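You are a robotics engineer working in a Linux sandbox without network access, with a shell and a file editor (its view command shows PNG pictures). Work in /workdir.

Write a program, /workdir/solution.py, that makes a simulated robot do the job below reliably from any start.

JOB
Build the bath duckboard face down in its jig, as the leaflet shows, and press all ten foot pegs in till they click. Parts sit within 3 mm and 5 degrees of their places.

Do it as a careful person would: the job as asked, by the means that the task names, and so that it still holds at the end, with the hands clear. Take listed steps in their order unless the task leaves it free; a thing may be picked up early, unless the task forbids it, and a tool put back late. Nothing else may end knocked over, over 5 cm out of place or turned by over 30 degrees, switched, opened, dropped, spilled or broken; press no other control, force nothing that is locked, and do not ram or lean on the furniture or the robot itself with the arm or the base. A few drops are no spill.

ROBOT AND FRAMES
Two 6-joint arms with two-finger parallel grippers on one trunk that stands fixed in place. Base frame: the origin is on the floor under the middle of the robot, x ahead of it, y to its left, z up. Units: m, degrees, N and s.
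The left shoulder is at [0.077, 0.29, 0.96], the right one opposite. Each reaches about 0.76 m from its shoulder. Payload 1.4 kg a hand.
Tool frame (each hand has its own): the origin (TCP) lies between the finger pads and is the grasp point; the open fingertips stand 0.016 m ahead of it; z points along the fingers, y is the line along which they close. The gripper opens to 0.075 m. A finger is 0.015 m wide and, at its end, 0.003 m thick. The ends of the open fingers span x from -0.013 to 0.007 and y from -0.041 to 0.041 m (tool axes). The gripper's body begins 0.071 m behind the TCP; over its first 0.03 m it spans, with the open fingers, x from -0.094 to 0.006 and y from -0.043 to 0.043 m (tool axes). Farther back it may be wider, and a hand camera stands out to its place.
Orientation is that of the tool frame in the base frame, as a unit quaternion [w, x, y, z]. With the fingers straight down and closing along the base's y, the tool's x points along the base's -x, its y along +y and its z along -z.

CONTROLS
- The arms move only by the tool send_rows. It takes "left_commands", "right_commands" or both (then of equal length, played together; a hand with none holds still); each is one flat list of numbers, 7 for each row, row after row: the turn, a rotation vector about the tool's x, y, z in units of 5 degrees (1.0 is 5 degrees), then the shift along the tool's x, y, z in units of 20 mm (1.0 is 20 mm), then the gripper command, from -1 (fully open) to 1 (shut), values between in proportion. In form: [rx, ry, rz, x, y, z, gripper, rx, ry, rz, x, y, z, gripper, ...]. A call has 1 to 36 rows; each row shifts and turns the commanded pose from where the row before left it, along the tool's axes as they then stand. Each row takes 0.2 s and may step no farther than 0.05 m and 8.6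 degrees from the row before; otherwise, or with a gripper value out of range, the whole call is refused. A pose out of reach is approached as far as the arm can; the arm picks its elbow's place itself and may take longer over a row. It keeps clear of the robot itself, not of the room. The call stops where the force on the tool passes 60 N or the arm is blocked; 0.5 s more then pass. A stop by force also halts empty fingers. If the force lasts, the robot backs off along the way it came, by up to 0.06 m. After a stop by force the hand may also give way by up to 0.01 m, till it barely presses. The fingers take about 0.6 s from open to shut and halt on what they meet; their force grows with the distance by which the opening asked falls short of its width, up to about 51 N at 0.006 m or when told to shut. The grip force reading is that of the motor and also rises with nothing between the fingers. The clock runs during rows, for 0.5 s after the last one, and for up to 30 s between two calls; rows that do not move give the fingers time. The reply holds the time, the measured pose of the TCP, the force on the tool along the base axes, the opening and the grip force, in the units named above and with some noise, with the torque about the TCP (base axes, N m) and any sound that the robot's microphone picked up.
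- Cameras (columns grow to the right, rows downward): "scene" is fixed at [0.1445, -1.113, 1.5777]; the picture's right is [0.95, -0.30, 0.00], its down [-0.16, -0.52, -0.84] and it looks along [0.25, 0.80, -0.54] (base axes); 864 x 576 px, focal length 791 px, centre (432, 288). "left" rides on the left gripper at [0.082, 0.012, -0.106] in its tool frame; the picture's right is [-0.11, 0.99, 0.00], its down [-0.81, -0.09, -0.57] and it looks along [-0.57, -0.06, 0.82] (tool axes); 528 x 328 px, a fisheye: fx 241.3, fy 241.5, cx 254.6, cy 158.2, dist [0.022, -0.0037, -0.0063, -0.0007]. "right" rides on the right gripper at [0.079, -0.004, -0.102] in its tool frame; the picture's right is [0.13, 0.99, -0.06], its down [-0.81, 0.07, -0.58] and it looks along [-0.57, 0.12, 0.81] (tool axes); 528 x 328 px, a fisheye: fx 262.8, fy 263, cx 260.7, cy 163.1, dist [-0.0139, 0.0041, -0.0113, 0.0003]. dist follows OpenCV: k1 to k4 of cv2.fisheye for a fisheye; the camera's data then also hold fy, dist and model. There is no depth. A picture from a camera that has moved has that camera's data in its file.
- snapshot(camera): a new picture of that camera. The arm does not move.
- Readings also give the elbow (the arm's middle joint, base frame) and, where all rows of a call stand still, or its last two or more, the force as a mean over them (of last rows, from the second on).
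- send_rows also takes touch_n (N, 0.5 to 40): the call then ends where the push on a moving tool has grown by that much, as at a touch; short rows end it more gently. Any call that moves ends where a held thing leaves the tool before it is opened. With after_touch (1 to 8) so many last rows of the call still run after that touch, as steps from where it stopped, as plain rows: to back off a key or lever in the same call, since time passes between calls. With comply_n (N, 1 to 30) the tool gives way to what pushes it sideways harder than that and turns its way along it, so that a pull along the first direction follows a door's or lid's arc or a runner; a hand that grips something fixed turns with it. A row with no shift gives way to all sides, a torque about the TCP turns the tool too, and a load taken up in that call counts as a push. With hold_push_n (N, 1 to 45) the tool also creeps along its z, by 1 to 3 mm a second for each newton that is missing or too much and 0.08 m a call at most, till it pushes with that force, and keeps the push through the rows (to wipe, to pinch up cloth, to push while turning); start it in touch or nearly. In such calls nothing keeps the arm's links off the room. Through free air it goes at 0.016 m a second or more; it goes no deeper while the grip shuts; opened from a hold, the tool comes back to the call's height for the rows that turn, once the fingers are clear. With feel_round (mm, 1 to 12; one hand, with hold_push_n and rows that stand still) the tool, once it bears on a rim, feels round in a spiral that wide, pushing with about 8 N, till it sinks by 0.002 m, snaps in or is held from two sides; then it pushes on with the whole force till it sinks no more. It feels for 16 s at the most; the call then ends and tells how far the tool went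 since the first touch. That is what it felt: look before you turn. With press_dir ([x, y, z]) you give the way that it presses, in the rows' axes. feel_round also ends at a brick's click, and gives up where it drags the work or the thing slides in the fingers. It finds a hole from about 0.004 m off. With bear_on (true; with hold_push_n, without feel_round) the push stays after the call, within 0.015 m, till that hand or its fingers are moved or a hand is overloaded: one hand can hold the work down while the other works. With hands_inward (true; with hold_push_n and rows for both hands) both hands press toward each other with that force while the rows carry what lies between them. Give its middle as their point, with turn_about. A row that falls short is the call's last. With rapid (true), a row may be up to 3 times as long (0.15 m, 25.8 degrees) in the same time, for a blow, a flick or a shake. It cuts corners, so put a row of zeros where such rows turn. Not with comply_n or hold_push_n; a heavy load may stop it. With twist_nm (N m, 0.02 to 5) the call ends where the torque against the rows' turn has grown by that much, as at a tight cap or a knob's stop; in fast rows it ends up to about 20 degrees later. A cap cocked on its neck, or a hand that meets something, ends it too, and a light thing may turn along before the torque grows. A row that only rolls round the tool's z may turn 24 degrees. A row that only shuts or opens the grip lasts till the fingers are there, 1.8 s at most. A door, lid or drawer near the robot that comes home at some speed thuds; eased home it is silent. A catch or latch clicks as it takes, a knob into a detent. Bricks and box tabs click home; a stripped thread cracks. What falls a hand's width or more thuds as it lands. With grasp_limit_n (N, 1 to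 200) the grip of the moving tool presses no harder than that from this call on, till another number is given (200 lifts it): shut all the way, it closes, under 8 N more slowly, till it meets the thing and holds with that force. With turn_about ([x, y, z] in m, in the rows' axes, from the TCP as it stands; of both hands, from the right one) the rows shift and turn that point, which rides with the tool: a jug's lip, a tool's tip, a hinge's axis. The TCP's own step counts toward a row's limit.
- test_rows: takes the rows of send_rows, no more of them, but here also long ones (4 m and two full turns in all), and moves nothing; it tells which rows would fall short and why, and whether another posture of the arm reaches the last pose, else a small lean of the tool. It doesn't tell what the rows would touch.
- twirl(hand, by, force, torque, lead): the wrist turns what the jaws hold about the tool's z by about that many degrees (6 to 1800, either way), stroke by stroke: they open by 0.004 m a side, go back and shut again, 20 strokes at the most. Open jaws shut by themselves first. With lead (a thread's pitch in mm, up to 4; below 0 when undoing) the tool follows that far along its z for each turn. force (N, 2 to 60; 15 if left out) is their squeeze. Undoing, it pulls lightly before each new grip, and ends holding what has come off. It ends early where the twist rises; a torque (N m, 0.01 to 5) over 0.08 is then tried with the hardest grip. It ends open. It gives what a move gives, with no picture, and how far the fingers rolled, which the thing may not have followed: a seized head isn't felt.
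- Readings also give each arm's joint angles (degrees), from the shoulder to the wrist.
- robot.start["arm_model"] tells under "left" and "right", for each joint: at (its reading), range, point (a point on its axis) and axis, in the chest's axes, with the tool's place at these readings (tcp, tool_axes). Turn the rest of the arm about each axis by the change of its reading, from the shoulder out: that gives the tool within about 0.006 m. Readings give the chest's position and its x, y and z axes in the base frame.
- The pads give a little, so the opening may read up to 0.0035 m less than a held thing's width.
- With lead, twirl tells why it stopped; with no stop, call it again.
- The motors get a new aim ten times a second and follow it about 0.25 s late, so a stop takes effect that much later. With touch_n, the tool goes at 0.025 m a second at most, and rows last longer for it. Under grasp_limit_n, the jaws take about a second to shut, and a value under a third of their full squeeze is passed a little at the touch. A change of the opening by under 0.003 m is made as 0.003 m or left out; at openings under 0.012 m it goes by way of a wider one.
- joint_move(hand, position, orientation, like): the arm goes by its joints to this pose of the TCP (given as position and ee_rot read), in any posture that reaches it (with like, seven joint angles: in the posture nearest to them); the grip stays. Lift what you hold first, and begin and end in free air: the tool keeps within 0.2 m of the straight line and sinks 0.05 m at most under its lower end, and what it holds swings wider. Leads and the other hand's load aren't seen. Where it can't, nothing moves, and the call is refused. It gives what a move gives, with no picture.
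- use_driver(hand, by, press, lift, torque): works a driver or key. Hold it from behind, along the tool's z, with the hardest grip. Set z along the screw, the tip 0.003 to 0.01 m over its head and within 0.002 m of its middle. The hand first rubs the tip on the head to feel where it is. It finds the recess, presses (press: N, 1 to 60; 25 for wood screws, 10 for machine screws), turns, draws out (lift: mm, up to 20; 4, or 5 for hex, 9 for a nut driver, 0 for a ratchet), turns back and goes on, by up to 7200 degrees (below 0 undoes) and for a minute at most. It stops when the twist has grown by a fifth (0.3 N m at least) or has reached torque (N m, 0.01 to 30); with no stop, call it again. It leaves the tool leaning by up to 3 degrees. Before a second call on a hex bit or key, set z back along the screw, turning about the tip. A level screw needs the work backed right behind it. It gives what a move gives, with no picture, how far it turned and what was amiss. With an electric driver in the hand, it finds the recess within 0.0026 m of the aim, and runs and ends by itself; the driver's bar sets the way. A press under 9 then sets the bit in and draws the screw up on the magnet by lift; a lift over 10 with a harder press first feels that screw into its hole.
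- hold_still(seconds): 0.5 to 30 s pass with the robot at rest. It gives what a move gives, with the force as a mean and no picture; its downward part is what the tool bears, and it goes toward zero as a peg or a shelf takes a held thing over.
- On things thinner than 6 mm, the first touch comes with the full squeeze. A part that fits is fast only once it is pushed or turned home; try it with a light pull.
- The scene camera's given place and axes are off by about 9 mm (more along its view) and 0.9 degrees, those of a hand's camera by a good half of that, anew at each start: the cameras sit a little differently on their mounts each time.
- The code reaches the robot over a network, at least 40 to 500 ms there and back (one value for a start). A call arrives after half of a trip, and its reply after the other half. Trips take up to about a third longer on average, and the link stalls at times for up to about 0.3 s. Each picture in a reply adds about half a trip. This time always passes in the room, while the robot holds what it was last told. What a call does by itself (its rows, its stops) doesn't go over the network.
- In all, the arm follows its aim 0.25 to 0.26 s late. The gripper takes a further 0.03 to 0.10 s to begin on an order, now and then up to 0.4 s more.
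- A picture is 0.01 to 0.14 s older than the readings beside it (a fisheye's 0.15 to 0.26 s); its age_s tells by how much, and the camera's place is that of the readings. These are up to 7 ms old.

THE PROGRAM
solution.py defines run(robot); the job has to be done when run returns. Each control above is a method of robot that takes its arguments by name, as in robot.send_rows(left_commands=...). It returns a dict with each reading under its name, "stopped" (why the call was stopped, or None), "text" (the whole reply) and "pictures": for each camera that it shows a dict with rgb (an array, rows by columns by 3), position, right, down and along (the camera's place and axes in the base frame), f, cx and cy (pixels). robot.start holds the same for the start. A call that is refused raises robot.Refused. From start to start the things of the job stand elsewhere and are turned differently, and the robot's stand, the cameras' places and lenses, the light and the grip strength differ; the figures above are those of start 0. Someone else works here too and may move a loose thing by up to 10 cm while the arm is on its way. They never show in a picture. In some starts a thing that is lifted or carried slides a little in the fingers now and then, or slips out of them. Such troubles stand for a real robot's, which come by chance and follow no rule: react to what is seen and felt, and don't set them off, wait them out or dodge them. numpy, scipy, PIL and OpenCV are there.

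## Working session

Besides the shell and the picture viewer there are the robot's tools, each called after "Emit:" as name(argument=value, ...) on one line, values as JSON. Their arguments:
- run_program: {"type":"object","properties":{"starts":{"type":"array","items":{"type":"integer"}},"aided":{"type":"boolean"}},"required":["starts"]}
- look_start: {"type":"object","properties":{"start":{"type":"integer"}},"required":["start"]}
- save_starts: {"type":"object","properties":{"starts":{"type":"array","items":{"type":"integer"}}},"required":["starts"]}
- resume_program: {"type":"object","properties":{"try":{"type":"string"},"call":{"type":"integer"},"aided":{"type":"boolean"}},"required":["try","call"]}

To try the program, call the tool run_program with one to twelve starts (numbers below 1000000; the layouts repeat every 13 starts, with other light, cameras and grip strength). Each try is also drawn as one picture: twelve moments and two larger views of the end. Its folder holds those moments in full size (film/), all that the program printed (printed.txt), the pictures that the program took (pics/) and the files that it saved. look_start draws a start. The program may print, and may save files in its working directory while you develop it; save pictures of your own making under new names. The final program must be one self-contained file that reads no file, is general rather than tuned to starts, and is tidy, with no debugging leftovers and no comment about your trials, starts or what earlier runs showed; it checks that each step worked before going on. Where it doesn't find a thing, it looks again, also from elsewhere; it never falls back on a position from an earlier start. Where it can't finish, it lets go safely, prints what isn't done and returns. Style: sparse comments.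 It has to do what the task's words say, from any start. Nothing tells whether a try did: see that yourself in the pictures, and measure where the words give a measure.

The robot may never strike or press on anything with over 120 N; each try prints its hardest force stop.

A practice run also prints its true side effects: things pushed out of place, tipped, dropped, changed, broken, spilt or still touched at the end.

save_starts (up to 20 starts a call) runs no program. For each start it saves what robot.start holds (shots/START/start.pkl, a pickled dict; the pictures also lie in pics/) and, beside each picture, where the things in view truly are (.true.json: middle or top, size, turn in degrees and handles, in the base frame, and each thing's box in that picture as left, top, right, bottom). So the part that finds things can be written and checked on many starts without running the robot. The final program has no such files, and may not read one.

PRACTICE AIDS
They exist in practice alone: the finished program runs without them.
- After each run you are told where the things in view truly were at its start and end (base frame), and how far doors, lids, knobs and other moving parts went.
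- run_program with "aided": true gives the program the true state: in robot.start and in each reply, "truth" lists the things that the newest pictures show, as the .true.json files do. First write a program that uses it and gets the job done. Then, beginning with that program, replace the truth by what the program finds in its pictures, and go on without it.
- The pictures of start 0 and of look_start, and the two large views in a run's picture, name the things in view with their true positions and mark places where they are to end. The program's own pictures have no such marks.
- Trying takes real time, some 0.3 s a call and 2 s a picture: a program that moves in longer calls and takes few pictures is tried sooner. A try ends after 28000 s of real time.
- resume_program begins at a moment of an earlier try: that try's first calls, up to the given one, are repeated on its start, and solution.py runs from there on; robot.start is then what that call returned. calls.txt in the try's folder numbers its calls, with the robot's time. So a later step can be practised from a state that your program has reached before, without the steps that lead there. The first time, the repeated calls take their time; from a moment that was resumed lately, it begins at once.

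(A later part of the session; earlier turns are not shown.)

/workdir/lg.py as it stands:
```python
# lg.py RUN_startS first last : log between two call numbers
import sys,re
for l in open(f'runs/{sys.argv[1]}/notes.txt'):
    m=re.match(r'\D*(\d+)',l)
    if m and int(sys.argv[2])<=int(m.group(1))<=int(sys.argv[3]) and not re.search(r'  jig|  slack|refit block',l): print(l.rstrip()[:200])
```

```bash
cd /workdir; cat src/pegs.py
```

```text
Hop = collections.namedtuple("Hop", "peg arm grasp opening goal")
ANGLES, HOLDS = 72, 74
TILTS = np.arange(-35, 61, 5) * DEG
LEANS = np.arange(-24, 25, 8) * DEG
Pinch = collections.namedtuple("Pinch", "along low opening lengthwise drawback")
PINCHES = [Pinch(0.0, 0.0, 0.032, False, 0.0),  # round the head
           Pinch(0.011, 0.001, 0.046, True, 2.0),  # from head to tip
           Pinch(0.015, 0.003, 0.020, False, 1.5),  # round the shank
           Pinch(0.0, 0.012, 0.026, True, 2.0)]  # by the head's faces, above the shank
PINCHED, PIVOTED = [1, 2.2, 0.1, 2, 0.5, 2], [2, 10, 0.1, 3, 0.5, 5]
GRIP_DEPTH = 0.002  # how far the fingertips reach past the middle of a head that is to be pressed


def level_frame(T):
    """A level frame at a peg's head that turns with a lying peg."""
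    return pose(about(2, 0 if stance(T) else np.arctan2(-T[1, 2], -T[0, 2])), apply(T, HEAD))


def settled(T):
    """A peg's fitted pose, laid level if its tip seems a little raised: that slope shows poorly from above."""
    return level_frame(T) @ lying(np.zeros(3), 0, 1) if -0.26 < T[2, 2] < 0 else T


def peg_grasps(T, scale, cramped):
    """Sets of tool poses round a peg, each with its opening, its costs and the holds that result.

    A hold is the peg's angle in the fingers in steps of 5 degrees; in the last two they close along it.
    """
    frame, tip, way = level_frame(T), -T[:3, 2], stance(T)
    cramped = cramped and not way
    for along, low, opening, lengthwise, drawback in PINCHES[:1 if way else 4 if cramped else 2]:
        yaw, tilt, lean, aside = choices(np.arange(0, 360, 10 if way else 15 if cramped else 90) * DEG,
                                         TILTS[TILTS >= 0] if way > 0 else TILTS, [0] if way else LEANS,
                                         [0, -0.004, 0.004] if cramped else [0])
        R = frame[:3, :3] @ tool_axes(yaw, tilt, lean)
        local = tip @ R
        skew = np.abs(np.arcsin(np.minimum(np.abs(local[:, 1]), 1)) / DEG - 90 * lengthwise)
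        angle = np.arctan2(local[:, 0], local[:, 2]) / DEG
        ahead = (np.abs(angle) < 63) & (not lengthwise)
        fit_to_press = ahead & (along == 0)
        keep = skew < np.where(fit_to_press, 10, 40)
        back = np.where(fit_to_press & (way == 0), GRIP_DEPTH - (local @ (fingertips(0) - PADS).T).max(1), along)
        middle = frame[:3, 3] + np.outer(back, tip) + np.outer(aside, frame[:3, 1])
        poses = tips_at(R, middle, frame[2, 3] + (-GRIP_DEPTH if way else low - scale * HEAD_R), opening)
        costs = (drawback * np.where(ahead, 8, 1) + (lean / (12 * DEG)) ** 2 + (skew / 20) ** 2 + 50 * np.abs(aside)
                 + 0.3 * (tilt / (30 * DEG) - 0.6) ** 2 + (np.maximum(tilt / DEG - (50 if way else 40), 0) / 6) ** 2)
        holds = np.where(lengthwise, ANGLES + (local[:, 1] > 0), np.round(angle / 5).astype(int) % ANGLES)
        yield poses[keep], opening, costs[keep], holds[keep]


class Pegger(Builder):
    """Brings the pegs to their holes and presses them home."""

    def __init__(self, robot):
        super().__init__(robot)
        self.home, self.clicked, self.presses = {}, 0, collections.Counter()
        self.sweep = None
        self.beyond = {True: 0.0, False: 0.0}  # how much farther out than seen the holes were, for a flat hand or not

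    @property
    def tip(self):
        return -PEG_L * self.scale * UP

    def sockets(self):
        return [(bar, hole * self.scale) for bar in self.all_of("batten") if self.in_jig(bar) for hole in BATTEN_HOLES]

    def mouth(self, index):
        bar, hole = self.sockets()[index]
        return apply(bar.T, hole)

    def open_sockets(self):
        return [k for k in range(len(self.sockets())) if k not in self.home]

    def socket_of(self, peg):
        """The number of the hole in which a peg stands, or None."""
        for k in self.open_sockets():
            sunk = self.mouth(k)[2] - apply(peg.T, self.tip)[2]
            if stance(peg.T) > 0 and norm((peg.place - self.mouth(k))[:2]) < 0.007 and sunk > 0.007:
                return k
        return None

    def loose_pegs(self):
        return [peg for peg in self.all_of("peg") if peg not in self.home.values()]

    def note_pegs(self, view, focus=np.inf):
        """Adds the pegs that a view shows; those near its focus count as seen well."""
        if not any(self.refit(view, block, [0.2, 0.2, 1.5, 3, 3, 0.5]) or len(trace(view, block.shape, block.T)[0]) < 40
                   for block in self.all_of("block")):
            self.note_block(view)
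        shape, things = PegShape(self.scale), self.all_of("jig", "block", "slat", "batten")
        guesses = [*usual_pegs(view, self.scale, self.level, things, map(self.mouth, self.open_sockets())),
                   *(leaning_pegs(view, self.scale, self.level, things) if self.sweep else ())]
        for found in find_pegs(view, shape, guesses, things, self.all_of("peg")):
            peg = Thing("peg", shape, settled(found.T))
            peg.doubt = 1.5 * inv(found.information)
            at_block = stance(peg.T) > 0 and found.count >= 24 and not self.in_jig(peg)
            peg.sure = at_block or norm((peg.place - focus)[:2]) < 0.04
            note("found peg", "ULD"[1 - stance(peg.T)], apply(peg.T, HEAD) * 1000, -peg.T[:3, 2], found.support, found.count)
            self.things.append(peg)

    def inspect(self, point, distance=0.17):
        """Looks closely at a spot and notes anew what lies there."""
        point = np.minimum(point, [1, 1, self.level + 0.03])
        self.forget([peg for peg in self.loose_pegs() if norm((peg.place - point)[:2]) < 0.03])
        self.note_pegs(self.look_at(self.nearest(point), point, distance), point)

    def views_of(self, kind):
        for x, y in ((0.04, 0), (0, -0.08), (0.11, 0), (0, 0.08), (-0.08, 0)):
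            for point in [apply(thing.T, [x, y, 0]) for thing in self.all_of(kind)]:
                with contextlib.suppress(Failure):
                    yield self.look_at(self.nearest(point), point, 0.25 if kind == "block" else 0.2)

    def survey_pegs(self):
        """Makes sure of the pegs that are known; while none of them is promising, looks ever farther afield."""
        while True:
            if doubtful := [peg for peg in self.loose_pegs() if not peg.sure]:
                self.inspect(apply(doubtful[0].T, 2 * HEAD))
                continue
            if any(self.snags_at(peg.T) < 2 for peg in self.loose_pegs()):
                return
            self.sweep = self.sweep or itertools.chain(self.views_of("block"), self.overviews(), self.views_of("jig"),
                                                       self.views(), self.views_of("block"), self.views())
            if not (view := next(self.sweep, None)):
                return
            self.note_pegs(view)

    def peg_lay_bys(self):
        """Poses for a lying peg on the free table between the arms."""
        spots = np.c_[(*choices([0.29, 0.26, 0.33], [-0.08, 0.08, 0.0], [self.level - MAT + HEAD_R * self.scale]),)]
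        fixed = [thing for thing in self.things if thing.kind != "peg"]
        room = np.minimum(*(np.minimum(clearance(shift(spots), np.zeros((1, 4)), things, 0) - enough, 0)
                            for things, enough in ((fixed, 0.069), (self.things, 0.04))))
        roomiest = spots[np.argsort(-room, kind="stable")[:2]]
        return [lying(spot, yaw * DEG, self.scale) for spot in roomiest for yaw in range(0, 360, 15)]

    def posture(self, arm, poses):
        q = arm.motors(poses)
        return strain(arm, poses) + 0.1 * q[..., 4] ** 2 + 0.05 * q[..., 5] ** 2

    def grip_costs(self, arm, T, real):
        """For each hold, the cost of the best hand round a peg at this pose, and that hand's pose and opening."""
        table, best = np.full(HOLDS, np.inf), {}
        floor = min(apply(T, HEAD)[2] - HEAD_R, self.level) - 0.004
        skip = [] if real else self.loose_pegs()
        for poses, opening, costs, holds in peg_grasps(T, self.scale, real):
            if opening > 0.04 and self.in_jig(Thing("peg", None, T)):
                continue  # a peg is as long as a slat is wide, so this grip could not be told from one on a slat
            costs = costs + self.posture(arm, poses) + real * self.reluctance(T, holds)
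            able = np.flatnonzero(np.isfinite(costs))
            costs[able] += crowding(self.gap(poses[able], opening, skip, floor) + 0.0015, 0.0055) * 2
            if real:
                costs[able] += crowding(clearance(poses[able], hand_balls(0.008), self.home.values(), 0) - 0.003)
            for k in able:
                if costs[k] < table[holds[k]]:
                    table[holds[k]], best[holds[k]] = costs[k], (inv(level_frame(T)) @ poses[k], opening)
        return table, best

    def next_hop(self):
        """Shares the pegs out among the holes; returns the first carry of the cheapest route."""
        pegs, lay_bys, empty = self.loose_pegs(), self.peg_lay_bys(), self.open_sockets()
        stations = [peg.T for peg in pegs] + lay_bys + [shift(self.mouth(k) + HEAD_H * self.scale * UP) for k in empty]
        first, last = len(pegs), len(pegs) + len(lay_bys)
        grips = [[self.grip_costs(arm, T, k < first) for k, T in enumerate(stations)] for arm in self.arms]
        takes = np.array([[table for table, _ in row] for row in grips])

        def hop(source, costs, goal):
            side, hold = np.unravel_index(costs.argmin(), costs.shape)
            return Hop(pegs[source], self.arms[side], *grips[side][source][1][hold], goal)

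        for source, peg in enumerate(pegs):
            if self.socket_of(peg) is not None and np.isfinite(takes[:, source].min()):
                return hop(source, takes[:, source], self.socket_of(peg))
        puts = takes.copy()
        slanted = [np.roll(takes[:, first:last, :ANGLES], k, 2) + 0.2 * k * k for k in range(-4, 5)]
        puts[:, first:last, :ANGLES] = np.min(slanted, 0)
        puts[:, :first] = takes[:, last:] = np.inf
        puts[:, last:] += [[30 * self.presses[k]] for k in empty]
        carries = takes[:, :, None] + puts[:, None] + 4
        carries[:, [k for k, peg in enumerate(pegs) if self.in_jig(peg)], last:] = np.inf
        hops = carries.min((0, 3))
        routes = csgraph.shortest_path(hops)
        totals = np.minimum(routes[:first, last:], 1000)
        # The arms press least hard at the far holes, so these come first, while the parts can still give.
        far = [100 * max(norm((self.mouth(k) - BASES[self.nearest(self.mouth(k)).side])[:2]), 0.55) for k in empty]
        source, socket = min(zip(*linear_sum_assignment(totals)), key=lambda pair: (totals - far)[pair])
        note("routes", [totals[pair] for pair in zip(*linear_sum_assignment(totals))])
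        if totals[source, socket] == 1000:
            self.forget(pegs)
            raise Failure("no peg is within reach")
        target = (hops[source] + routes[:, last + socket]).argmin()
        return hop(source, carries[:, source, target], (lay_bys + empty)[target - first])

    def see_peg(self, view, peg):
        """Makes sure of a peg's place, unless something stands in the way."""
        others = [thing for thing in self.all_of("jig", "block", "slat", "batten", "peg") if thing is not peg]
        shown, whole = (len(trace(view, peg.shape, peg.T, screens)[0]) for screens in (others, ()))
        if self.socket_of(peg) is not None:
            self.see_standing(view, peg, self.socket_of(peg))
        elif stance(peg.T) or shown > 0.7 * whole > 18:
            doubt = peg.doubt + covariance([2, 2, 0, 1.5, 1.5, 1.5])
            if not self.refit(view, peg, doubt, 0.55) and self.snags_at(peg.T) < 2:
                raise Failure("the peg is not where it was")
            peg.T = settled(peg.T)

    def see_standing(self, view, peg, index):
        """Finds how far a peg sticks out of its hole."""
        self.refit(view, self.sockets()[index][0], [0.2, 0.1, 0.2, 0.5, 0.5, 0.3])
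        peg.T = shift(self.mouth(index) + (HEAD_H + 0.005) * UP)
        if not self.refit(view, peg, [2, 2, 0.1, 0.7, 0.7, 5], 0.55):
            raise Failure("the peg is not in its hole")

    def take_peg(self, arm, peg, grasp, opening):
        def over(height):
            return shift(height * UP) @ level_frame(peg.T) @ grasp

        arm.opening = opening
        self.travel(arm, over(0.03))
        self.see_peg(self.look(arm), peg)
        upright, aboard = stance(peg.T) > 0, self.in_jig(peg)
        arm.settle(over(0.014 if upright else 0.02))
        for height in [0, 0.003, 0.006] if upright or aboard else [-0.004]:
            arm.slide(over(height))
            note("at grasp", six(inv(over(0)) @ arm.T) * U6, "dz", (arm.T - over(0))[2, 3] * 1000)
            if norm((arm.T - over(0))[:3, 3]) > 0.012:
                raise Failure("the hand did not get to the peg")
            arm.grip(0)
            note("closed", arm.width * 1000)
            on_wood = aboard and arm.width > 0.0185
            if not on_wood:
                break
            arm.grip(opening)
        if on_wood or arm.width < 0.002:
            raise Failure("the fingers did not close on the peg")
        local = inv(arm.T) @ peg.T
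        lengthwise = arm.width > 0.022 or 0.0058 < arm.width < 0.011
        axis = unit(local[:3, 2] * ([0, 1, 0] if lengthwise else [1, 0, 1]) + [1e-6, 0, 0])
        across = unit(np.cross([0, 1, 0], axis))
        R = np.c_[across, np.cross(axis, across), axis]
        pivot = self.tip / 2 if arm.width > 0.022 else HEAD
        arm.held, arm.hold = peg, pose(R, apply(local, pivot) * [1, 0, 1] - R @ pivot)
        note("hold", apply(arm.hold, HEAD) * 1000, np.arctan2(-arm.hold[0, 2], -arm.hold[2, 2]) / DEG)

    def draw_out(self, arm):
        """Lifts the held peg clear; a dither frees one that binds in the block."""
        start = arm.T
        arm.lift(0.036)
        for height in (0.036, 0.045, 0.06, 0.0):
            note("drawn", (arm.T - start)[:3, 3] * 1000)
            if (arm.T - start)[2, 3] > 0.029:
                return
            arm.glide(shift(height * UP) @ start)
        arm.held = None
        raise Failure("the peg sticks fast")

    def put_axes(self, arm, T, pivot, leans, floor):
        """The best tool axes that bring the held peg to a pose, leant about a point of it if need be."""
        roll, lean = choices(np.arange(0, 360, 5) * DEG, np.array(leans) * DEG)
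        poses = T @ shift(pivot) @ pose(about(2, roll) @ about(1, lean), np.zeros(3)) @ shift(-pivot) @ inv(arm.hold)
        costs = self.posture(arm, poses) + (lean / (6 * DEG)) ** 2 + (poses[:, 2, 1] / 0.25) ** 2
        opening = arm.width + 0.008
        best, cost = cheapest(costs, lambda some: crowding(self.gap(poses[some], opening, [arm.held], floor), 0.004))
        if best is None:
            raise Failure("the peg cannot be put there as it is held")
        note("put", cost, "tilt", -np.arcsin(poses[best, 2, 0]) / DEG, "lean", lean[best] / DEG, "q", arm.motors(poses[best]) / DEG)
        return poses[best]

    def lay_peg(self, arm, T):
        peg, floor = arm.held, self.level - MAT
        tool = self.put_axes(arm, T, HEAD, range(-90, 91, 5), floor - 0.008)
        lowest = min(apply(tool @ arm.hold, self.tip)[2], apply(tool, hand_balls(arm.width)[:, :3])[:, 2].min(), floor)
        tool = shift((floor - lowest) * UP) @ tool
        self.travel(arm, shift(0.02 * UP) @ tool)
        arm.slide(shift(-0.002 * UP) @ tool)
        peg.T, arm.held = arm.T @ arm.hold, None
        note("laid", (arm.T - tool)[:3, 3] * 1000, apply(peg.T, HEAD) * 1000, -peg.T[:3, 2])
        arm.grip(arm.width + 0.004)
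        arm.grip(max(arm.width + 0.006, PAST_HEAD))
        arm.lift(0.03)
        self.inspect(apply(peg.T, 2 * HEAD))

    def insert(self, arm, index):
        """Sets the held peg's shank into a hole, trying where the hole most likely is after each miss."""
        bar = self.sockets()[index][0]

        def plan():
            home = shift(self.mouth(index) + (HEAD_H + 0.002) * UP)
            R = self.put_axes(arm, home, self.tip, range(-6, 7, 2), self.level)[:3, :3]
            return R, about(2, arm.motors(pose(R, self.mouth(index)))[0])

        def over(offset, height):
            return pose(R, self.mouth(index) + axes @ [*offset, height] - R @ apply(arm.hold, self.tip))

        def miss():
            return (apply(arm.T @ arm.hold, self.tip) - self.mouth(index)) @ axes

        for _ in self.till_jig_shows():
            R, axes = plan()
            self.travel(arm, over((0, 0), 0.03))
            self.refit(self.see_held(arm, PINCHED), bar, [0.2, 0.1, 0.2, 0.5, 0.5, 0.3])
        note("hold", apply(arm.hold, HEAD) * 1000, np.arctan2(-arm.hold[0, 2], -arm.hold[2, 2]) / DEG)
        R, axes = plan()
        spots, flat = np.mgrid[-18:19, -8:9].transpose(1, 2, 0) * 0.0005, R[2, 2] > -0.7
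        chance = 1 / (1 + (((spots - [self.beyond[flat], 0]) / [0.003, 0.0013]) ** 2).sum(2)) ** 2
        drift = np.array([0.001, 0.0])
        for attempt in range(18):
            aim = spots.reshape(-1, 2)[ndimage.gaussian_filter(chance, 2).argmax()]
            arm.settle(over(aim - drift, 0.007))
            if attempt % 4 == 0:
                view = self.see_held(arm, [0.5, 1.5, 0.1, 0.5, 0.3, 0.5], PIVOTED if attempt else PINCHED)
                self.refit(view, bar, [0.1, 0.1, 0.1, 0.5, 0.5, 0.3])
                note("hold", apply(arm.hold, HEAD) * 1000, np.arctan2(-arm.hold[0, 2], -arm.hold[2, 2]) / DEG)
            above = miss()
            arm.slide(over(aim - drift, -0.008))
            landed = miss()
            note("try", aim * 1000, drift * 1000, "above", above * 1000, "landed", landed * 1000)
            if landed[2] < -0.0015:
                arm.bear(over(landed[:2], -0.006), [3, 5, 7, 7, 7], 1.2)
                note("deeper", miss() * 1000)
                if miss()[2] < -0.007:
                    self.beyond[flat] += 0.5 * (np.clip(landed[0], -0.003, 0.004) - self.beyond[flat])
                    return
            # A tip that misses skids outward, so the hole is nowhere along its track.
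            track = np.linspace([min(landed[0], aim[0]), landed[1]], landed[:2], 6)
            chance *= 1 - 0.75 * np.exp(-(norm(spots[:, :, None] - track, axis=3).min(2) / 0.0013) ** 4)
            drift += 0.45 * np.clip(landed[:2] - aim, -0.003, [0.0012, 0.003])
            arm.lift(0.007)
        raise Failure("the peg did not go into its hole")

    def press(self, arm, index):
        """Presses the held peg ever harder till it clicks, twisting it to and fro so that it does not bind."""
        peg, arm.held, before = arm.held, None, arm.clicks
        top = (arm.T @ arm.hold)[:3, 3]
        twist = about(2, 12 * DEG * np.sin(np.arange(1, 13) * np.pi / 6))
        poses = pose(twist, [*top[:2], self.mouth(index)[2] + HEAD_H + 0.002]) @ shift(-top) @ arm.T
        self.presses[index] += 1
        astray = False
        with contextlib.suppress(Failure):
            for force in (15, 19, 22, 24, 24, 27, 27, 31):
                arm.bear(poses, np.full(len(poses), force), 1.0)
                note("push", force, ((arm.T @ arm.hold)[:3, 3] - self.mouth(index) - HEAD_H * UP) @ about(2, arm.q[0]) * 1000, arm.reply[arm.side + "_force"] @ about(2, arm.q[0]), true("peg", top), arm.clicks - before)
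                outward, _, height = ((arm.T @ arm.hold)[:3, 3] - self.mouth(index)) @ about(2, arm.q[0])
                astray = height - 0.6 * outward > HEAD_H + 0.008
                if arm.clicks > before or astray:
                    break
            arm.bear(poses[-1], force * np.array([1, 1, 0.55, 0.3, 0.1, 0.03]))
        peg.T = arm.T @ arm.hold
        note("eased", (peg.place - self.mouth(index) - HEAD_H * UP) * 1000)
        if arm.clicks == before:
            seen = self.refit(self.look(arm), peg, PIVOTED, 0.7)
            if astray or (seen and self.socket_of(peg) is None):
                arm.held, arm.hold = peg, inv(arm.T) @ peg.T
                raise Failure("the peg is not in its hole")
        peg.T = shift(self.mouth(index) + (HEAD_H + 0.005) * UP)
        arm.grip(0.03)
        arm.lift(0.025)

    def release_peg(self, arm, peg):
        """Lays down a peg that is still held, or else just draws the hand back."""
        peg.sure = False
        if arm.held:
            peg.T = arm.T @ arm.hold
        if arm.held and arm.width > 0.002:
            with contextlib.suppress(Failure):
                self.draw_out(arm)
                spot = max(self.peg_lay_bys(), key=lambda T: T[0, 2] - norm(T[:3, 3] - BASES[arm.side]))
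                return self.lay_peg(arm, spot)
        with contextlib.suppress(Failure):
            self.let_go(arm, 0.012)

    def move_peg(self, peg, arm, grasp, opening, goal):
        note("HOP", "ULD"[1 - stance(peg.T)], peg.place * 1000, arm.side, "tilt", -np.arcsin(grasp[2, 0]) / DEG, "lean", np.arcsin(grasp[2, 1]) / DEG, "open", opening * 1000, goal if isinstance(goal, int) else "lay-by")
        source, before, standing = peg.place, arm.clicks, self.socket_of(peg) is not None
        try:
            self.take_peg(arm, peg, grasp, opening)
            if not standing:
                self.draw_out(arm)
                if not isinstance(goal, int):
                    return self.lay_peg(arm, goal)
                if not 0.011 < arm.width < 0.02:
                    raise Failure("the peg is not held by its head")
                self.insert(arm, goal)
            self.press(arm, goal)
        except Failure as trouble:
            note("FAILED", trouble, arm.width * 1000)
            self.snags.append(source)
            self.release_peg(arm, peg)
        if isinstance(goal, int) and (arm.clicks > before or self.presses[goal] > 4):
            self.home[goal], peg.T, self.sweep = peg, shift(self.mouth(goal) + HEAD_H * self.scale * UP), None
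            self.clicked += arm.clicks > before
            checkpoint(self, f"peg{len(self.home)}")

    def press_all(self):
        for view in self.views_of("block"):
            self.note_pegs(view)
            if len(self.all_of("peg")) >= len(self.sockets()):
                break
        for _ in range(60):
            if not self.open_sockets():
                return
            self.restore_jig()
            with contextlib.suppress(Failure):
                self.survey_pegs()
                if not self.loose_pegs():
                    return
                self.move_peg(*self.next_hop())
```

```bash
cd /workdir && python lg.py 062_start219 380 500 | cut -c1-260
```

```text
c386 t1268 p97 found peg L [282.9 71.3 744.8] [-0.32 -0.95 -0.00] 0.85 47
c386 t1268 p97 routes [13.9 6.2]
c386 t1268 p97 HOP L [284.5 76.0 744.8] left tilt -35.00 lean 0.00 open 32.00 1
c388 t1284 p98   refit peg 0.75 45 [-0.61 4.6 0.00 1.7 -0.17 0.42]
c390 t1290 p98 at grasp [-0.38 -0.07 -0.33 -1.5 0.52 2.0] dz -2.50
c391 t1292 p98 closed 13.70
c391 t1292 p98 hold [7.4 0.00 11.9] 50.50
c392 t1295 p98 drawn [2.1 0.17 37.0]
c392 t1295 p98 put 0.00 tilt 50.50 lean 0.00 q [-18.7 25.2 137.6 -35.7 1.4 2.2]
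c395 t1304 p99   refit peg 0.63 26 [-0.22 -2.0 -0.00 0.20 0.18 0.74]
c395 t1304 p99   refit batten 0.97 59 [-0.03 0.01 0.05 0.07 0.13 0.12]
c395 t1304 p99 hold [7.4 0.00 11.9] 50.50
c395 t1304 p99 put 0.00 tilt 50.50 lean 0.00 q [-18.6 25.1 137.7 -35.5 1.4 2.3]
c397 t1308 p100   refit peg 0.60 25 [0.08 -0.53 0.00 0.12 0.18 0.49]
c397 t1308 p100   refit peg 0.64 27 [-0.04 -1.0 -0.00 0.57 0.28 0.47]
c397 t1308 p100   refit batten 0.97 66 [-0.01 -0.03 -0.02 -0.22 -0.19 0.17]
c397 t1308 p100 hold [7.4 -0.00 11.9] 50.50
c398 t1311 p100 try [-1.0 0.00] [1.0 0.00] above [-2.2 1.1 7.0] landed [2.6 -0.30 -1.2]
c401 t1317 p100 try [-2.5 0.00] [1.5 -0.14] above [-4.7 -0.14 4.4] landed [-4.0 0.06 -1.8]
c402 t1319 p100 deeper [-5.1 -0.37 -2.9]
c405 t1325 p100 try [-2.0 0.00] [0.89 -0.11] above [-1.2 -0.65 7.2] landed [-2.1 0.01 -1.4]
c408 t1332 p100 try [-0.50 0.50] [0.83 -0.11] above [-1.8 1.0 7.3] landed [-1.3 0.58 -1.6]
c409 t1334 p100 deeper [-2.0 0.36 -2.9]
c412 t1338 p101   refit peg 0.69 29 [0.20 -0.59 0.00 0.11 0.21 0.32]
c412 t1338 p101   refit peg 0.90 36 [-0.12 -6.9 -0.00 0.53 -0.14 0.21]
c412 t1338 p101   refit batten 0.99 68 [0.01 0.01 -0.03 0.59 0.02 0.33]
c412 t1338 p101 hold [6.1 0.07 12.6] 43.02
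c413 t1341 p101 try [0.50 0.50] [0.47 -0.07] above [4.3 1.6 7.1] landed [5.1 1.1 -0.97]
c416 t1347 p101 try [-2.5 -1.0] [1.0 0.22] above [-3.2 -0.01 6.4] landed [-2.0 -0.59 -6.4]
c417 t1349 p101 deeper [-4.1 -0.58 -8.9]
c418 t1353 p101 push 15 [-9.7 -1.5 3.2] [-2.3 -0.03 15.4]  0
c419 t1355 p101 eased [-5.3 1.0 8.6]
c420 t1355 p102   refit peg 0.93 26 [1.2 3.8 -0.00 1.6 0.34 -0.13]
c420 t1355 p102 FAILED the peg is not in its hole 14.40
c421 t1358 p102 drawn [-7.5 2.5 27.0]
c422 t1361 p102 drawn [-9.2 3.7 26.3]
c423 t1365 p102 drawn [-12.1 5.5 32.2]
c423 t1365 p102 put 15.20 tilt -22.93 lean -20.00 q [-29.3 51.6 94.7 47.9 -21.7 -20.5]
c424 t1372 p102 ASTRAY left [-29.3 48.6 94.5 51.0 -21.7 -20.5] [4.2 -8.3 -5.1 -6.5 10.9 2.4] [0.25 0.43 0.13 -0.56 -0.12 0.29]
c426 t1378 p102 ASTRAY left [-29.3 48.6 94.5 51.0 -21.7 -20.5] [3.0 -5.1 -3.6 -3.8 3.1 0.48] [0.00 0.00 0.00 0.00 0.00 0.00]
c431 t1388 p103 routes [13.7]
c431 t1388 p103 HOP L [588.7 -153.0 748.2] right tilt 4.95 lean 8.00 open 20.00 lay-by
c435 t1412 p104   refit peg 0.74 40 [0.67 -2.5 -0.00 -0.87 -2.0 -0.52]
c437 t1419 p104 at grasp [-0.18 -0.27 0.17 -0.89 0.47 -0.66] dz 0.79
c438 t1421 p104 closed 4.90
c438 t1421 p104 hold [16.5 0.00 11.4] -84.89
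c439 t1423 p104 drawn [1.4 0.10 35.4]
c439 t1423 p104 put 0.01 tilt 5.11 lean 0.00 q [60.2 59.0 67.7 48.6 5.3 -25.7]
c442 t1436 p104 laid [-1.1 0.36 0.60] [288.9 80.7 742.2] [-0.00 1.00 0.00]
c446 t1449 p104 ASTRAY right [-60.0 0.00 95.0 80.0 0.00 0.00] [0.48 2.5 -4.2 1.3 -0.44 -0.12] [-0.09 -0.80 1.4 0.07 0.34 -0.28]
c451 t1462 p105 found peg L [286.5 76.4 745.5] [0.02 1.00 -0.00] 0.95 55
c451 t1462 p105 MOVED
c453 t1470 p106 routes [7.1]
c453 t1470 p106 HOP L [286.4 71.4 745.5] left tilt -35.00 lean 0.00 open 32.00 2
c456 t1489 p107   refit peg 0.85 51 [-0.02 -1.2 0.00 -0.68 0.12 -0.82]
c458 t1495 p107 at grasp [0.09 0.17 0.10 -0.44 -0.62 0.81] dz -0.92
c459 t1497 p107 closed 13.70
c459 t1497 p107 hold [6.3 0.00 13.3] 54.80
c460 t1500 p107 drawn [2.1 -1.0 34.8]
c460 t1500 p107 put 0.00 tilt 54.80 lean 0.00 q [-17.5 31.2 131.2 -39.5 0.60 3.1]
c463 t1510 p108   refit peg 0.78 29 [0.01 1.4 0.00 0.98 0.05 0.71]
c463 t1510 p108   refit batten 0.13 6 [-0.00 0.01 0.03 -0.00 0.12 -0.04]
c463 t1510 p108 hold [5.2 0.05 13.6] 56.18
c463 t1510 p108 put 0.00 tilt 56.18 lean 0.00 q [-17.5 31.7 132.6 -42.7 0.67 3.3]
c465 t1514 p109   refit peg 0.84 31 [-0.14 0.51 0.00 0.00 0.03 -0.07]
c465 t1514 p109   refit peg 0.81 30 [-0.41 0.25 0.00 0.01 0.12 -0.00]
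c465 t1514 p109   refit batten 0.14 9 [0.00 -0.01 -0.00 0.01 -0.13 0.07]
c465 t1514 p109 hold [5.3 0.07 13.6] 56.69
c466 t1517 p109 try [-1.5 0.00] [1.0 0.00] above [-0.77 -0.53 9.5] landed [-3.8 -0.63 -9.2]
c467 t1519 p109 deeper [-24.9 -1.8 -27.1]
c468 t1523 p109 push 15 [-30.8 -3.3 -11.4] [5.2 0.69 8.3]  0
c469 t1526 p109 push 19 [-35.2 -4.0 -13.9] [4.1 0.01 12.8]  0
c470 t1530 p109 push 22 [-37.1 -4.3 -14.8] [3.3 0.51 16.4]  0
c471 t1533 p109 push 24 [-38.3 -3.3 -15.6] [0.07 0.44 18.2]  0
c472 t1536 p109 push 24 [-39.1 -3.4 -15.5] [0.06 -0.19 19.9]  0
c473 t1540 p109 push 27 [-39.9 -4.8 -16.6] [-1.1 0.49 19.4]  0
c474 t1543 p109 push 27 [-40.3 -3.0 -15.5] [4.9 0.56 21.1]  0
c475 t1546 p109 eased [-26.7 6.7 -3.1]
c476 t1546 p110   refit peg 1.00 12 [1.1 -0.45 0.00 0.78 0.27 -0.20]
c476 t1546 p110 FAILED the peg is not in its hole 13.50
c477 t1549 p110 drawn [0.26 0.28 38.7]
c477 t1549 p110 put 3.53 tilt -23.15 lean -10.00 q [-31.3 53.1 91.0 52.1 -17.4 -22.6]
c479 t1559 p110 laid [1.4 -0.48 17.7] [291.1 79.5 759.5] [-0.98 -0.02 -0.18]
c484 t1570 p111 found peg L [287.7 57.5 746.6] [-1.00 0.03 -0.09] 0.79 44
c484 t1570 p111 MOVED
c491 t1594 p114 found peg U [478.0 -177.0 770.9] [-0.00 -0.01 -1.00] 0.86 31
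c491 t1594 p114 routes [43.0 6.1]
c491 t1594 p114 HOP U [478.1 -176.9 775.9] right tilt 30.00 lean 0.00 open 32.00 0
c493 t1610 p115   refit peg 0.28 10 [0.25 0.08 -0.00 0.09 -1.3 -0.41]
c493 t1610 p115 FAILED the peg is not where it was 31.90
c495 t1614 p115 MOVED
```

```bash
cd /workdir && python show.py 062_start219 2 2 - 100 101 102 105 && cat src/arm.py
```

```text
OPEN, PAST_HEAD = 0.075, 0.024  # the widest opening, and one in which a peg cannot hang by its head
STIFFNESS = np.array([80, 80, 80, 10, 10, 10])
DITHER = np.array([0.52, 0.85, -0.72, 0.6, -0.55, 0.4]) * DEG
FRICTION = np.array([0.25, 1.0, 0.45, 0.35, 0.5, 0.3]) * DEG
FADE = np.linspace(2.5, 0.9, 10)
LONGEST_LEAD, WIDEST_LEAD = 0.22, 37 * DEG  # a call that ends farther from its command counts as blocked
PADS = np.array([0.001, 0, 0.011])


class Failure(Exception):
    """A step did not work out."""


class Arm:
    """Moves one arm by true poses. A fading dither frees its joints from their friction."""

    def __init__(self, robot, side, belief):
        self.robot, self.side, self.belief = robot, side, belief
        self.q, self.bias, self.way = np.zeros(6), np.zeros(6), np.zeros(6)
        self.read(robot.start)
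        self.aim = forward(side, self.q)
        self.opening, self.goal = OPEN, self.q
        self.held, self.hold, self.adrift, self.clicks = None, None, False, 0

    @property
    def T(self):
        return self.belief.hand(self.side, self.q, self.way)

    def motors(self, T):
        return self.belief.motors(self.side, T)

    def read(self, reply):
        angles = np.delete(reply[self.side + "_joint angles"], 2) - [0, 0, 0, 0, 90, 0]
        q = angles * DEG * ([-1, 1, 1, 1, 1, -1] if self.side == "left" else [1, 1, 1, 1, -1, 1])
        T, turn = forward(self.side, q), Rotation.from_quat(np.roll(reply[self.side + "_ee_rot"], -1))
        error = np.r_[reply[self.side + "_position"] - T[:3, 3], rotvec(turn.as_matrix() @ T[:3, :3].T), np.zeros(6)]
        weight = np.repeat([8, 1, 1.3], [3, 3, 6])
        q += np.linalg.lstsq(np.r_[jacobian(self.side, q), np.eye(6)] * weight[:, None], error * weight, rcond=None)[0]
        self.belief.moved(self.side, np.abs(q - self.q).max())
        self.q, self.width, self.reply = q, reply[self.side + "_grip_width"], reply

    def send(self, commands, **options):
        """Plays joint commands as rows."""
        rows = []
        for q in commands:
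            goal = forward(self.side, np.clip(q, LOWEST - 2 * DEG, HIGHEST + 2 * DEG))
            step = six(inv(self.aim) @ goal)
            for left in range(int(max(norm(step[:3]) / (8.4 * DEG), norm(step[3:]) / 0.048)) + 1, 0, -1):
                step = six(inv(self.aim) @ goal) / left
                self.aim = self.aim @ nudge(step)
                rows.append([*step[:3] / (5 * DEG), *step[3:] / 0.02, 1 - 2 * self.opening / OPEN])
        for first in range(0, len(rows), 36):
            options[self.side + "_commands"] = np.ravel(rows[first:first + 36]).tolist()
            self.read(self.robot.send_rows(**options))
            self.clicks += any(sound in self.reply["text"].partition("heard")[2] for sound in ("snap", "click"))
            if self.reply["stopped"]:
                note("STOP", self.reply["stopped"])
                self.aim, self.goal, self.adrift = forward(self.side, self.q), self.q, True
                raise Failure(self.reply["stopped"])
            if "out of reach" in self.reply["text"]:
                self.resync()
                raise Failure("a pose was out of reach")

    def resync(self):
        """Makes the commanded pose, which a stop leaves in doubt, a known one again."""
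        T = self.aim = forward(self.side, self.q)
        with contextlib.suppress(self.robot.Refused):
            self.read(self.robot.joint_move(hand=self.side, position=T[:3, 3].tolist(),
                                            orientation=np.roll(Rotation.from_matrix(T[:3, :3]).as_quat(), 1).tolist()))
        self.goal, self.bias, self.adrift = self.q, np.zeros(6), False

    def follow(self, path, shake=0.0, fade=True, load=0.0):
        """Runs along motor angles, with a dither on the way and one that fades at the end."""
        sizes = np.r_[np.full(len(path), shake), FADE if fade else [], 0]
        path = np.r_[path, [path[-1]] * (len(sizes) - len(path))]
        self.goal = path[-1]
        self.send(path - self.bias + load + np.outer(sizes * (-1) ** np.arange(len(sizes))[::-1], DITHER))
        self.way = np.tanh((self.goal + load - self.q) / (0.3 * DEG)) * (not fade)

    def line(self, poses, pace):
        start, path = self.belief.hand(self.side, self.goal), []
        for T in poses:
            step = six(inv(start) @ T)
            count = int(max(norm(step[3:]), 0.15 * norm(step[:3])) / pace) + 1
            path += [start @ nudge(step * k / count) for k in range(1, count + 1)]
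            start = T
        return self.motors(np.array(path))

    def glide(self, *poses, pace=0.004, fade=True, push=0.0):
        """Goes through poses in straight lines, bearing down by push newtons."""
        self.follow(self.line(poses, pace), 1.9, fade, -push * jacobian(self.side, self.q)[2] / STIFFNESS)

    def slide(self, T, pace=0.003):
        """Goes straight without a dither, the commands ahead by the joints' friction."""
        path = self.line([T], pace)
        self.way, self.goal = np.tanh((path[-1] - self.goal) / (0.15 * DEG)), path[-1]
        self.send(path - self.bias + FRICTION * self.way)

    def learn(self, gain):
        """In free air, takes note of how far the joints hang off their commands."""
        self.bias = np.clip(self.bias + gain * np.clip(self.q - self.goal, -DEG, DEG), -2 * DEG, 2 * DEG)

    def settle(self, T):
        self.glide(T, pace=0.006)
        self.learn(0.3)

    def rise(self, height, pace=0.006):
        self.goal = self.q
        self.glide(self.T, shift(height * UP) @ self.T, pace=pace, fade=False)

    def lift(self, height):
        self.goal = self.q
        self.slide(shift(height * UP) @ self.T, 0.005)

    def bear(self, poses, forces, shake=0.0):
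        """Presses down by each force for one row, at one pose or at one for each."""
        path = self.motors(poses) + np.zeros((len(forces), 1))
        J = np.array([jacobian(self.side, q, PADS)[:3] for q in path])
        leads = -np.c_[forces] * J[:, 2] / STIFFNESS
        sizes = np.maximum(norm(J @ leads[..., None], axis=1) / LONGEST_LEAD,
                           leads[:, 1:4].sum(1, keepdims=True) / WIDEST_LEAD)
        dither = np.outer(shake * (-1) ** np.arange(len(forces)), DITHER)
        self.goal = path[-1]
        hard, eased = path + leads / np.maximum(sizes / 1.45, 1), path + leads / np.maximum(sizes, 1)
        self.send(np.r_[hard + dither, eased[-1:]] - self.bias)

    def grip(self, opening):
        self.opening = opening
        self.send([inverse(self.side, self.aim)] * (2 if opening else 5), grasp_limit_n=200)
```

```bash
cd /workdir && cat src/world.py
```

```text
class Bench:
    """The two arms, what they know of the things on the table, and how they get about and look."""

    def __init__(self, robot):
        self.robot = robot
        self.belief = Belief(View(robot.start["pictures"]["scene"]).T)
        self.arms = [Arm(robot, side, self.belief) for side in BASES]
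        for arm in self.arms:
            self.belief.mounts[arm.side] = inv(arm.aim) @ View(robot.start["pictures"][arm.side]).T
        self.things = [solid([0.34, 0.86, 0.12], shift([0, 0, 0.81]))]
        self.jig, self.jig_lost = None, True
        self.berth = np.eye(4)  # where the jig first stood, in its own frame

    @property
    def scale(self):
        return self.belief.scale

    @property
    def level(self):
        return self.belief.level

    def all_of(self, *kinds):
        return [thing for thing in self.things if thing.kind in kinds]

    def lumps_of(self, *kinds):
        return [lump for thing in self.all_of(*kinds) for lump in thing.lumps()]

    def forget(self, stale):
        self.things = [thing for thing in self.things if thing not in stale]

    def other(self, arm):
        return self.arms[arm is self.arms[0]]

    def nearest(self, point):
        return min(self.arms, key=lambda arm: norm(point - BASES[arm.side]))

    def gap(self, poses, width, skip=(), floor=None):
        things = [thing for thing in self.things if thing not in skip]
        return clearance(poses, hand_balls(width), things, self.level if floor is None else floor)

    def aloft(self, poses):
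        return self.gap(poses, OPEN, floor=self.level + 0.04) > 0.02

    def arch(self, arm, q):
        """A path to motor angles that clears the things."""
        balls = hand_balls(arm.width)
        if arm.held:
            load = np.concatenate(Thing("load", arm.held.shape, arm.hold).lumps())
            balls = np.r_[balls, np.c_[load, np.zeros(len(load))]]
        things = [thing for thing in self.things if thing is not arm.held]
        things.append(solid([0.2, 0.11, 0.2], self.other(arm).T @ shift(-0.13 * UP)))
        best = None
        for rise, fold in ((0, 0), (4, 0), (8, 0), (14, 0), (14, 12), (22, 22), (35, 35), (25, 0)):
            detour = np.array([0, -rise, fold, 0, 0, 0]) * DEG
            count = int(norm((np.abs(q - arm.goal) + 2 * np.abs(detour)) * [2, 2, 1.5, 1, 1, 1]) / (7 * DEG)) + 3
            t = (1 - np.cos(np.linspace(0, np.pi, min(count, 33))))[:, None] / 2
            path = arm.goal + t * (q - arm.goal) + detour * np.abs(np.sin(np.pi * t)) ** 0.7
            gaps = clearance(np.array([self.belief.hand(arm.side, step) for step in path]), balls, things, self.level)
            short = (np.minimum(0.035, np.minimum(gaps[0] + 0.04 * t, gaps[-1] + 0.04 * (1 - t)))[:, 0] - gaps).max()
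            if best is None or short < best[0]:
                best = short, path
            if short < 0.004:
                break
        return best[1][1:]

    def swing(self, arm, q, fade=False):
        for _ in range(2):
            if arm.adrift:
                arm.resync()
            arm.follow(self.arch(arm, q), fade=fade)
            if np.abs(arm.q - q).max() < 4 * DEG:
                return
            note("ASTRAY", arm.side, q / DEG, (arm.q - q) / DEG, arm.bias / DEG)
            arm.adrift = True
        raise Failure("the arm does not get where it is sent")

    def rest(self, arm, turn=60):
        return np.array([turn if arm.side == "left" else -turn, 0, 95, 80, 0, 0]) * DEG

    def park(self, arm, turn=60):
        if np.abs(arm.q - self.rest(arm, turn)).max() > 5 * DEG:
            self.swing(arm, self.rest(arm, turn))

    def travel(self, arm, T):
        if not self.other(arm).held:
            self.park(self.other(arm))
        self.swing(arm, arm.motors(T), fade=True)
        arm.learn(0.55)

    def arm_lumps(self, side, q):
        T, ball = self.belief.hand(side, q), unit(np.r_[CORNERS, np.eye(3), -np.eye(3)])
        chain = [BASES[side] - 0.08 * UP, *joints_at(side, q), apply(T, [-0.04, 0, -0.07])]
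        lumps = [np.r_[a + 0.055 * ball, b + 0.055 * ball] for a, b in zip(chain, chain[1:])]
        hand = apply(T, np.r_[hand_balls(OPEN)[:, :3], [0.08, 0, -0.12] + 0.03 * ball])
        return lumps + [np.r_[chain[-1] + 0.07 * ball, hand]]

    def picture(self, name):
        return View(self.robot.snapshot(camera=name)["pictures"][name])

    def locate(self, view, arm=None, state=None, width=None, count=600):
        """Masks the robot in a view, and corrects the camera's pose by the jig where that shows."""
        name = arm.side if arm else "scene"
        state = state or (arm and (arm.q, arm.way))
        view.T = self.belief.camera(name, state)
        lumps = [lump for other in self.arms if other is not arm for lump in self.arm_lumps(other.side, other.q)]
        if arm:
            lumps += [apply(self.belief.hand(name, *state), lump) for lump in hand_lumps(width or arm.width)]
            if arm.held:
                arm.held.T = arm.T @ arm.hold
        view = view.without(lumps)
        view.on_jig = any(self.sight_jig(view, name, state, count, *landmark) for landmark in self.landmarks())
        view.T = self.belief.camera(name, state)
        keep(self, view)
        return view

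    def landmarks(self):
        """Shapes that tell the jig's place, each with the things that may hide it."""
        if self.jig:
            yield self.jig.shape, self.all_of("slat", "batten", "peg")
        if self.all_of("peg"):
            yield jig_shape(self.scale, filled=True), self.all_of("peg")

    def sight_jig(self, view, name, state, count, shape, others):
        """Learns from the jig's edges in a view; at a second try, allows for its having been pushed."""
        least = 0.6
        for slack in (0, 0.006):
            belief = copy.deepcopy(self.belief)
            belief.loosen_jig(slack)
            H, doubt = belief.expect(name, state)
            found = search(view, shape, self.jig.T, doubt, others, 3000 if slack else count)
            note("  jig" if not slack else "  slack", name, found.support, found.count, found.step * U6, (found.step @ inv(doubt) @ found.step))
            if found.support < least or found.count < (36 if slack or found.support < 0.7 else 25):
                least = max(0.68, found.support + 0.15)
                self.jig_lost |= 0 < found.support < min(0.43, found.count / 55)
            elif slack or found.step @ inv(doubt) @ found.step < 16:
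                self.belief.loosen_jig(slack)
                self.belief.update(H, doubt, found)
                self.follow_jig()
                self.jig_lost = False
                return True
        return False

    def follow_jig(self):
        before = self.jig.T
        riders = [thing for thing in self.all_of("slat", "batten", "peg") if self.in_jig(thing)]
        self.jig.T, self.jig.shape = self.belief.jig(), jig_shape(self.scale)
        for thing in riders:
            thing.T = self.jig.T @ inv(before) @ thing.T

    def in_jig(self, thing):
        return (np.abs(apply(inv(self.jig.T), thing.place)) < [0.12, 0.11, 0.07]).all()

    def look(self, arm):
        return self.locate(self.picture(arm.side), arm)

    def viewpoint(self, arm, point, distance, yaw=None):
        """A tool pose from which the hand's camera looks down on a point, clear of the fingers."""
        squints = np.array([0, -25, 25] if distance < 0.2 else [0]) * DEG
        turn, tilt, lean, squint = choices(np.arange(-180, 180, 10) * DEG, np.arange(-30, 41, 5) * DEG,
                                           np.arange(-40, 41, 10) * DEG, squints)
        R, ray = tool_axes(turn, tilt, lean), about(0, squint) @ about(1, -20 * DEG) @ UP
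        ray = (R @ ray[..., None])[..., 0]
        slant = np.arccos(np.clip(-ray[:, 2], -1, 1))
        for reach in distance + np.arange(0, 0.25, 0.03):
            poses = pose(R, point - R @ self.belief.mounts[arm.side][:3, 3] - reach * ray)
            costs = 3 * slant ** 2 + 0.3 * (np.abs(lean) + np.abs(squint) + strain(arm, poses, 0))
            costs += 0.1 * np.abs(arm.motors(poses) - arm.q).max(1) if yaw is None else 0.6 * np.abs(wrap(turn - yaw))
            best, _ = cheapest(costs, lambda some: np.where(self.aloft(poses[some]), 0, np.inf))
            if best is not None:
                return poses[best]
        raise Failure("no place to look from")

    def look_at(self, arm, point, distance=0.24, yaw=None):
        self.travel(arm, self.viewpoint(arm, point, distance, yaw))
        return self.look(arm)

    def refit(self, view, thing, spread, least=0.6, count=300):
        """Corrects a thing's pose if it shows well enough; returns the fit's support, or else 0."""
        others = [other for other in self.all_of("jig", "block", "slat", "batten", "peg") if other is not thing]
        found = search(view, thing.shape, thing.T, spread, others, count)
        if thing.kind == "batten" and not self.all_of("peg"):
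            # A row of holes also fits, though less well, a hole or two along.
            for T in found.T @ shift(np.outer([-2, -1, 1, 2], [PITCH * self.scale, 0, 0])):
                rival = fit(view, thing.shape, T, [1, 1, 1, 2, 2, 2], others)
                if rival.support > 0.85 and merit(rival) > max(1.15 * merit(found), 36):
                    note("RIVAL", found.support, found.count, rival.support, rival.count)
                    found = rival
        note("  refit", thing.kind, found.support, found.count, found.step * U6)
        if found.support <= least or found.count <= 15:
            return 0
        thing.T = found.T
        return found.support

    def see_held(self, arm, *spreads):
        """Corrects the held thing's place in the fingers; a wider spread counts only if it fits much better."""
        view, least = self.look(arm), 0.65
        if arm.width < 0.002:
            raise Failure("it is no longer in the hand")
        arm.held.T = arm.T @ arm.hold
        for spread in spreads:
            if least < 1:
                least = max(least, self.refit(view, arm.held, spread, least) + 0.15)
        arm.hold = inv(arm.T) @ arm.held.T
        return view

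    def let_go(self, arm, room=0.007):
        arm.held = None
        arm.grip(np.clip(arm.width + room, PAST_HEAD, OPEN))
        arm.rise(max(0.01, self.level + 0.08 - arm.T[2, 3]))

    def overviews(self):
        """Scene pictures, with the arms turned out of the way first one way and then others."""
        probe = View(self.robot.start["pictures"]["scene"])
        area = probe.project(np.mgrid[0.28:0.7:0.03, -0.5:0.65:0.03, self.level:self.level + 0.01].reshape(3, -1).T)
        turns, weight = (60, 40, 80, 100, 20, 0), np.ones(len(area))
        hidden = [np.array([sample(probe.without(self.arm_lumps(arm.side, self.rest(arm, turn))).usable, area) < 0.5
                            for turn in turns]) for arm in self.arms]
        for _ in range(2):
            picks = [(masks @ weight + 2 * np.arange(len(turns))).argmin() for masks in hidden]
            for arm, pick in zip(self.arms, picks):
                self.park(arm, turns[pick])
            weight += 20 * (hidden[0][picks[0]] | hidden[1][picks[1]])
            yield self.locate(self.picture("scene"))

    def views(self):
        """Ever more pictures of the whole table: the scene camera's, then the hands'."""
        yield from self.overviews()
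        for x, y in itertools.product((0.52, 0.36), (0.1, 0.3, 0.5, 0.65, -0.1, -0.3, -0.45)):
            with contextlib.suppress(Failure):
                yield self.look_at(self.arms[y < 0], np.array([x, y, self.level]), 0.33)

    def seek_jig(self):
        """Finds the jig, at the start and whenever it has not been where it was expected."""
        views, berth = self.views(), self.jig and self.jig.T @ self.berth
        while self.jig_lost:
            note("MOVED")
            view = next(views, None)
            if view is None:
                raise Failure("the jig was not found")
            if self.jig_lost and (found := find_jig(view, self.level, self.scale)).support > 0.38 and found.count > 100:
                if not self.jig:
                    self.jig = Thing("jig", None, found.T)
                    leaflet = solid([0.2, 0.5, 0.3], shift(found.T[:3, 3] + [0.29, 0.07, 0.19]))  # behind the jig
                    self.things += [self.jig, leaflet]
                self.belief.put_jig(pose(found.T[:3, :3], view.on_level(found.T[:3, 3], self.level + PLATE)))
                self.follow_jig()
                self.locate(self.picture("scene"))
        if berth is not None:
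            self.berth = inv(self.jig.T) @ berth

    def till_jig_shows(self):
        """Has a move to the jig and a look at it repeated if the jig was no longer there."""
        self.belief.loosen_jig(0.0003)
        yield
        if self.jig_lost:
            self.seek_jig()
            yield

    def find_mount(self, arm, shots):
        """Corrects the place of the hand's camera by the outline of the fingers."""
        for view, _, _ in shots:
            view.T = self.belief.mounts[arm.side]
        doubt = covariance([0.4, 0.4, 0.4, 5, 4, 5])
        guesses = [search(view, finger_shape(width), np.eye(4), doubt, count=3000).T for view, _, width in shots]
        T = max(guesses, key=lambda guess: sum(fit(view, finger_shape(width), guess, doubt / 100, reaches=(2,)).count
                                               for view, _, width in shots))
        fits = [fit(view, finger_shape(width), np.eye(4), doubt, reaches=(3, 2, 2), step=six(T))
                for view, _, width in shots]
        step = np.linalg.solve(inv(doubt) + sum(found.information for found in fits),
                               sum((found.information + inv(doubt)) @ found.step for found in fits))
        note("mount", arm.side, step * U6, [found.support for found in fits])
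        self.belief.mounts[arm.side] = inv(nudge(step)) @ self.belief.mounts[arm.side]

    def first_looks(self, arm):
        """Looks at the jig from high up, with several openings of the fingers; returns how often it showed."""
        outward = np.arctan2(*(self.jig.place - BASES[arm.side])[1::-1])
        shots, seen = [], 0
        for opening, distance, turn in ((0.075, 0.30, 0), (0.048, 0.25, -70), (0.021, 0.22, 0), (0.036, 0.25, 70)):
            arm.opening = opening
            self.travel(arm, self.viewpoint(arm, self.jig.place, distance, outward + turn * DEG))
            shots.append((self.picture(arm.side), (arm.q, arm.way), arm.width))
        self.find_mount(arm, shots)
        for view, state, width in shots:
            self.belief.moved(arm.side, 30 * DEG)
            seen += self.locate(view, arm, state, width, 6000).on_jig
        return seen

    def calibrate(self, arm):
        """Learns the arm's errors from views of the jig, at last from those that tell most."""
        for _ in range(4):
            self.seek_jig()
            with contextlib.suppress(Failure):
                if self.first_looks(arm) > 2 and not self.jig_lost:
                    poses = self.far_poses(arm)
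                    for _ in range(min(4, len(poses))):
                        gains = [np.linalg.det(self.belief.expect(arm.side, (arm.motors(T), 0))[1]) for T in poses]
                        self.travel(arm, poses.pop(np.argmax(gains)))
                        self.look(arm)
                    if not self.jig_lost:
                        return
        raise Failure("the jig was not seen from the hand")

    def far_poses(self, arm):
        """Tool poses from all over the arm's range in which its camera has the jig in view."""
        view = View(self.robot.start["pictures"][arm.side])

        def shown(T):
            view.T = T @ self.belief.mounts[arm.side]
            return len(trace(view, self.jig.shape, self.jig.T)[0])

        x, y, yaw, tilt = choices(np.arange(-0.27, 0.01, 0.09), np.arange(-0.36, 0.25, 0.12),
                                  np.arange(0, 360, 30) * DEG, np.array([-35, 15, 55]) * DEG)
        poses = pose(tool_axes(yaw, tilt), self.jig.place + np.c_[x, y, 0 * x + 0.11])
        poses = poses[(strain(arm, poses) < 1) & (np.abs(arm.motors(poses)[:, 0]) < 55 * DEG)]
        return [T for T in poses[self.aloft(poses)] if shown(T) > 150]
```

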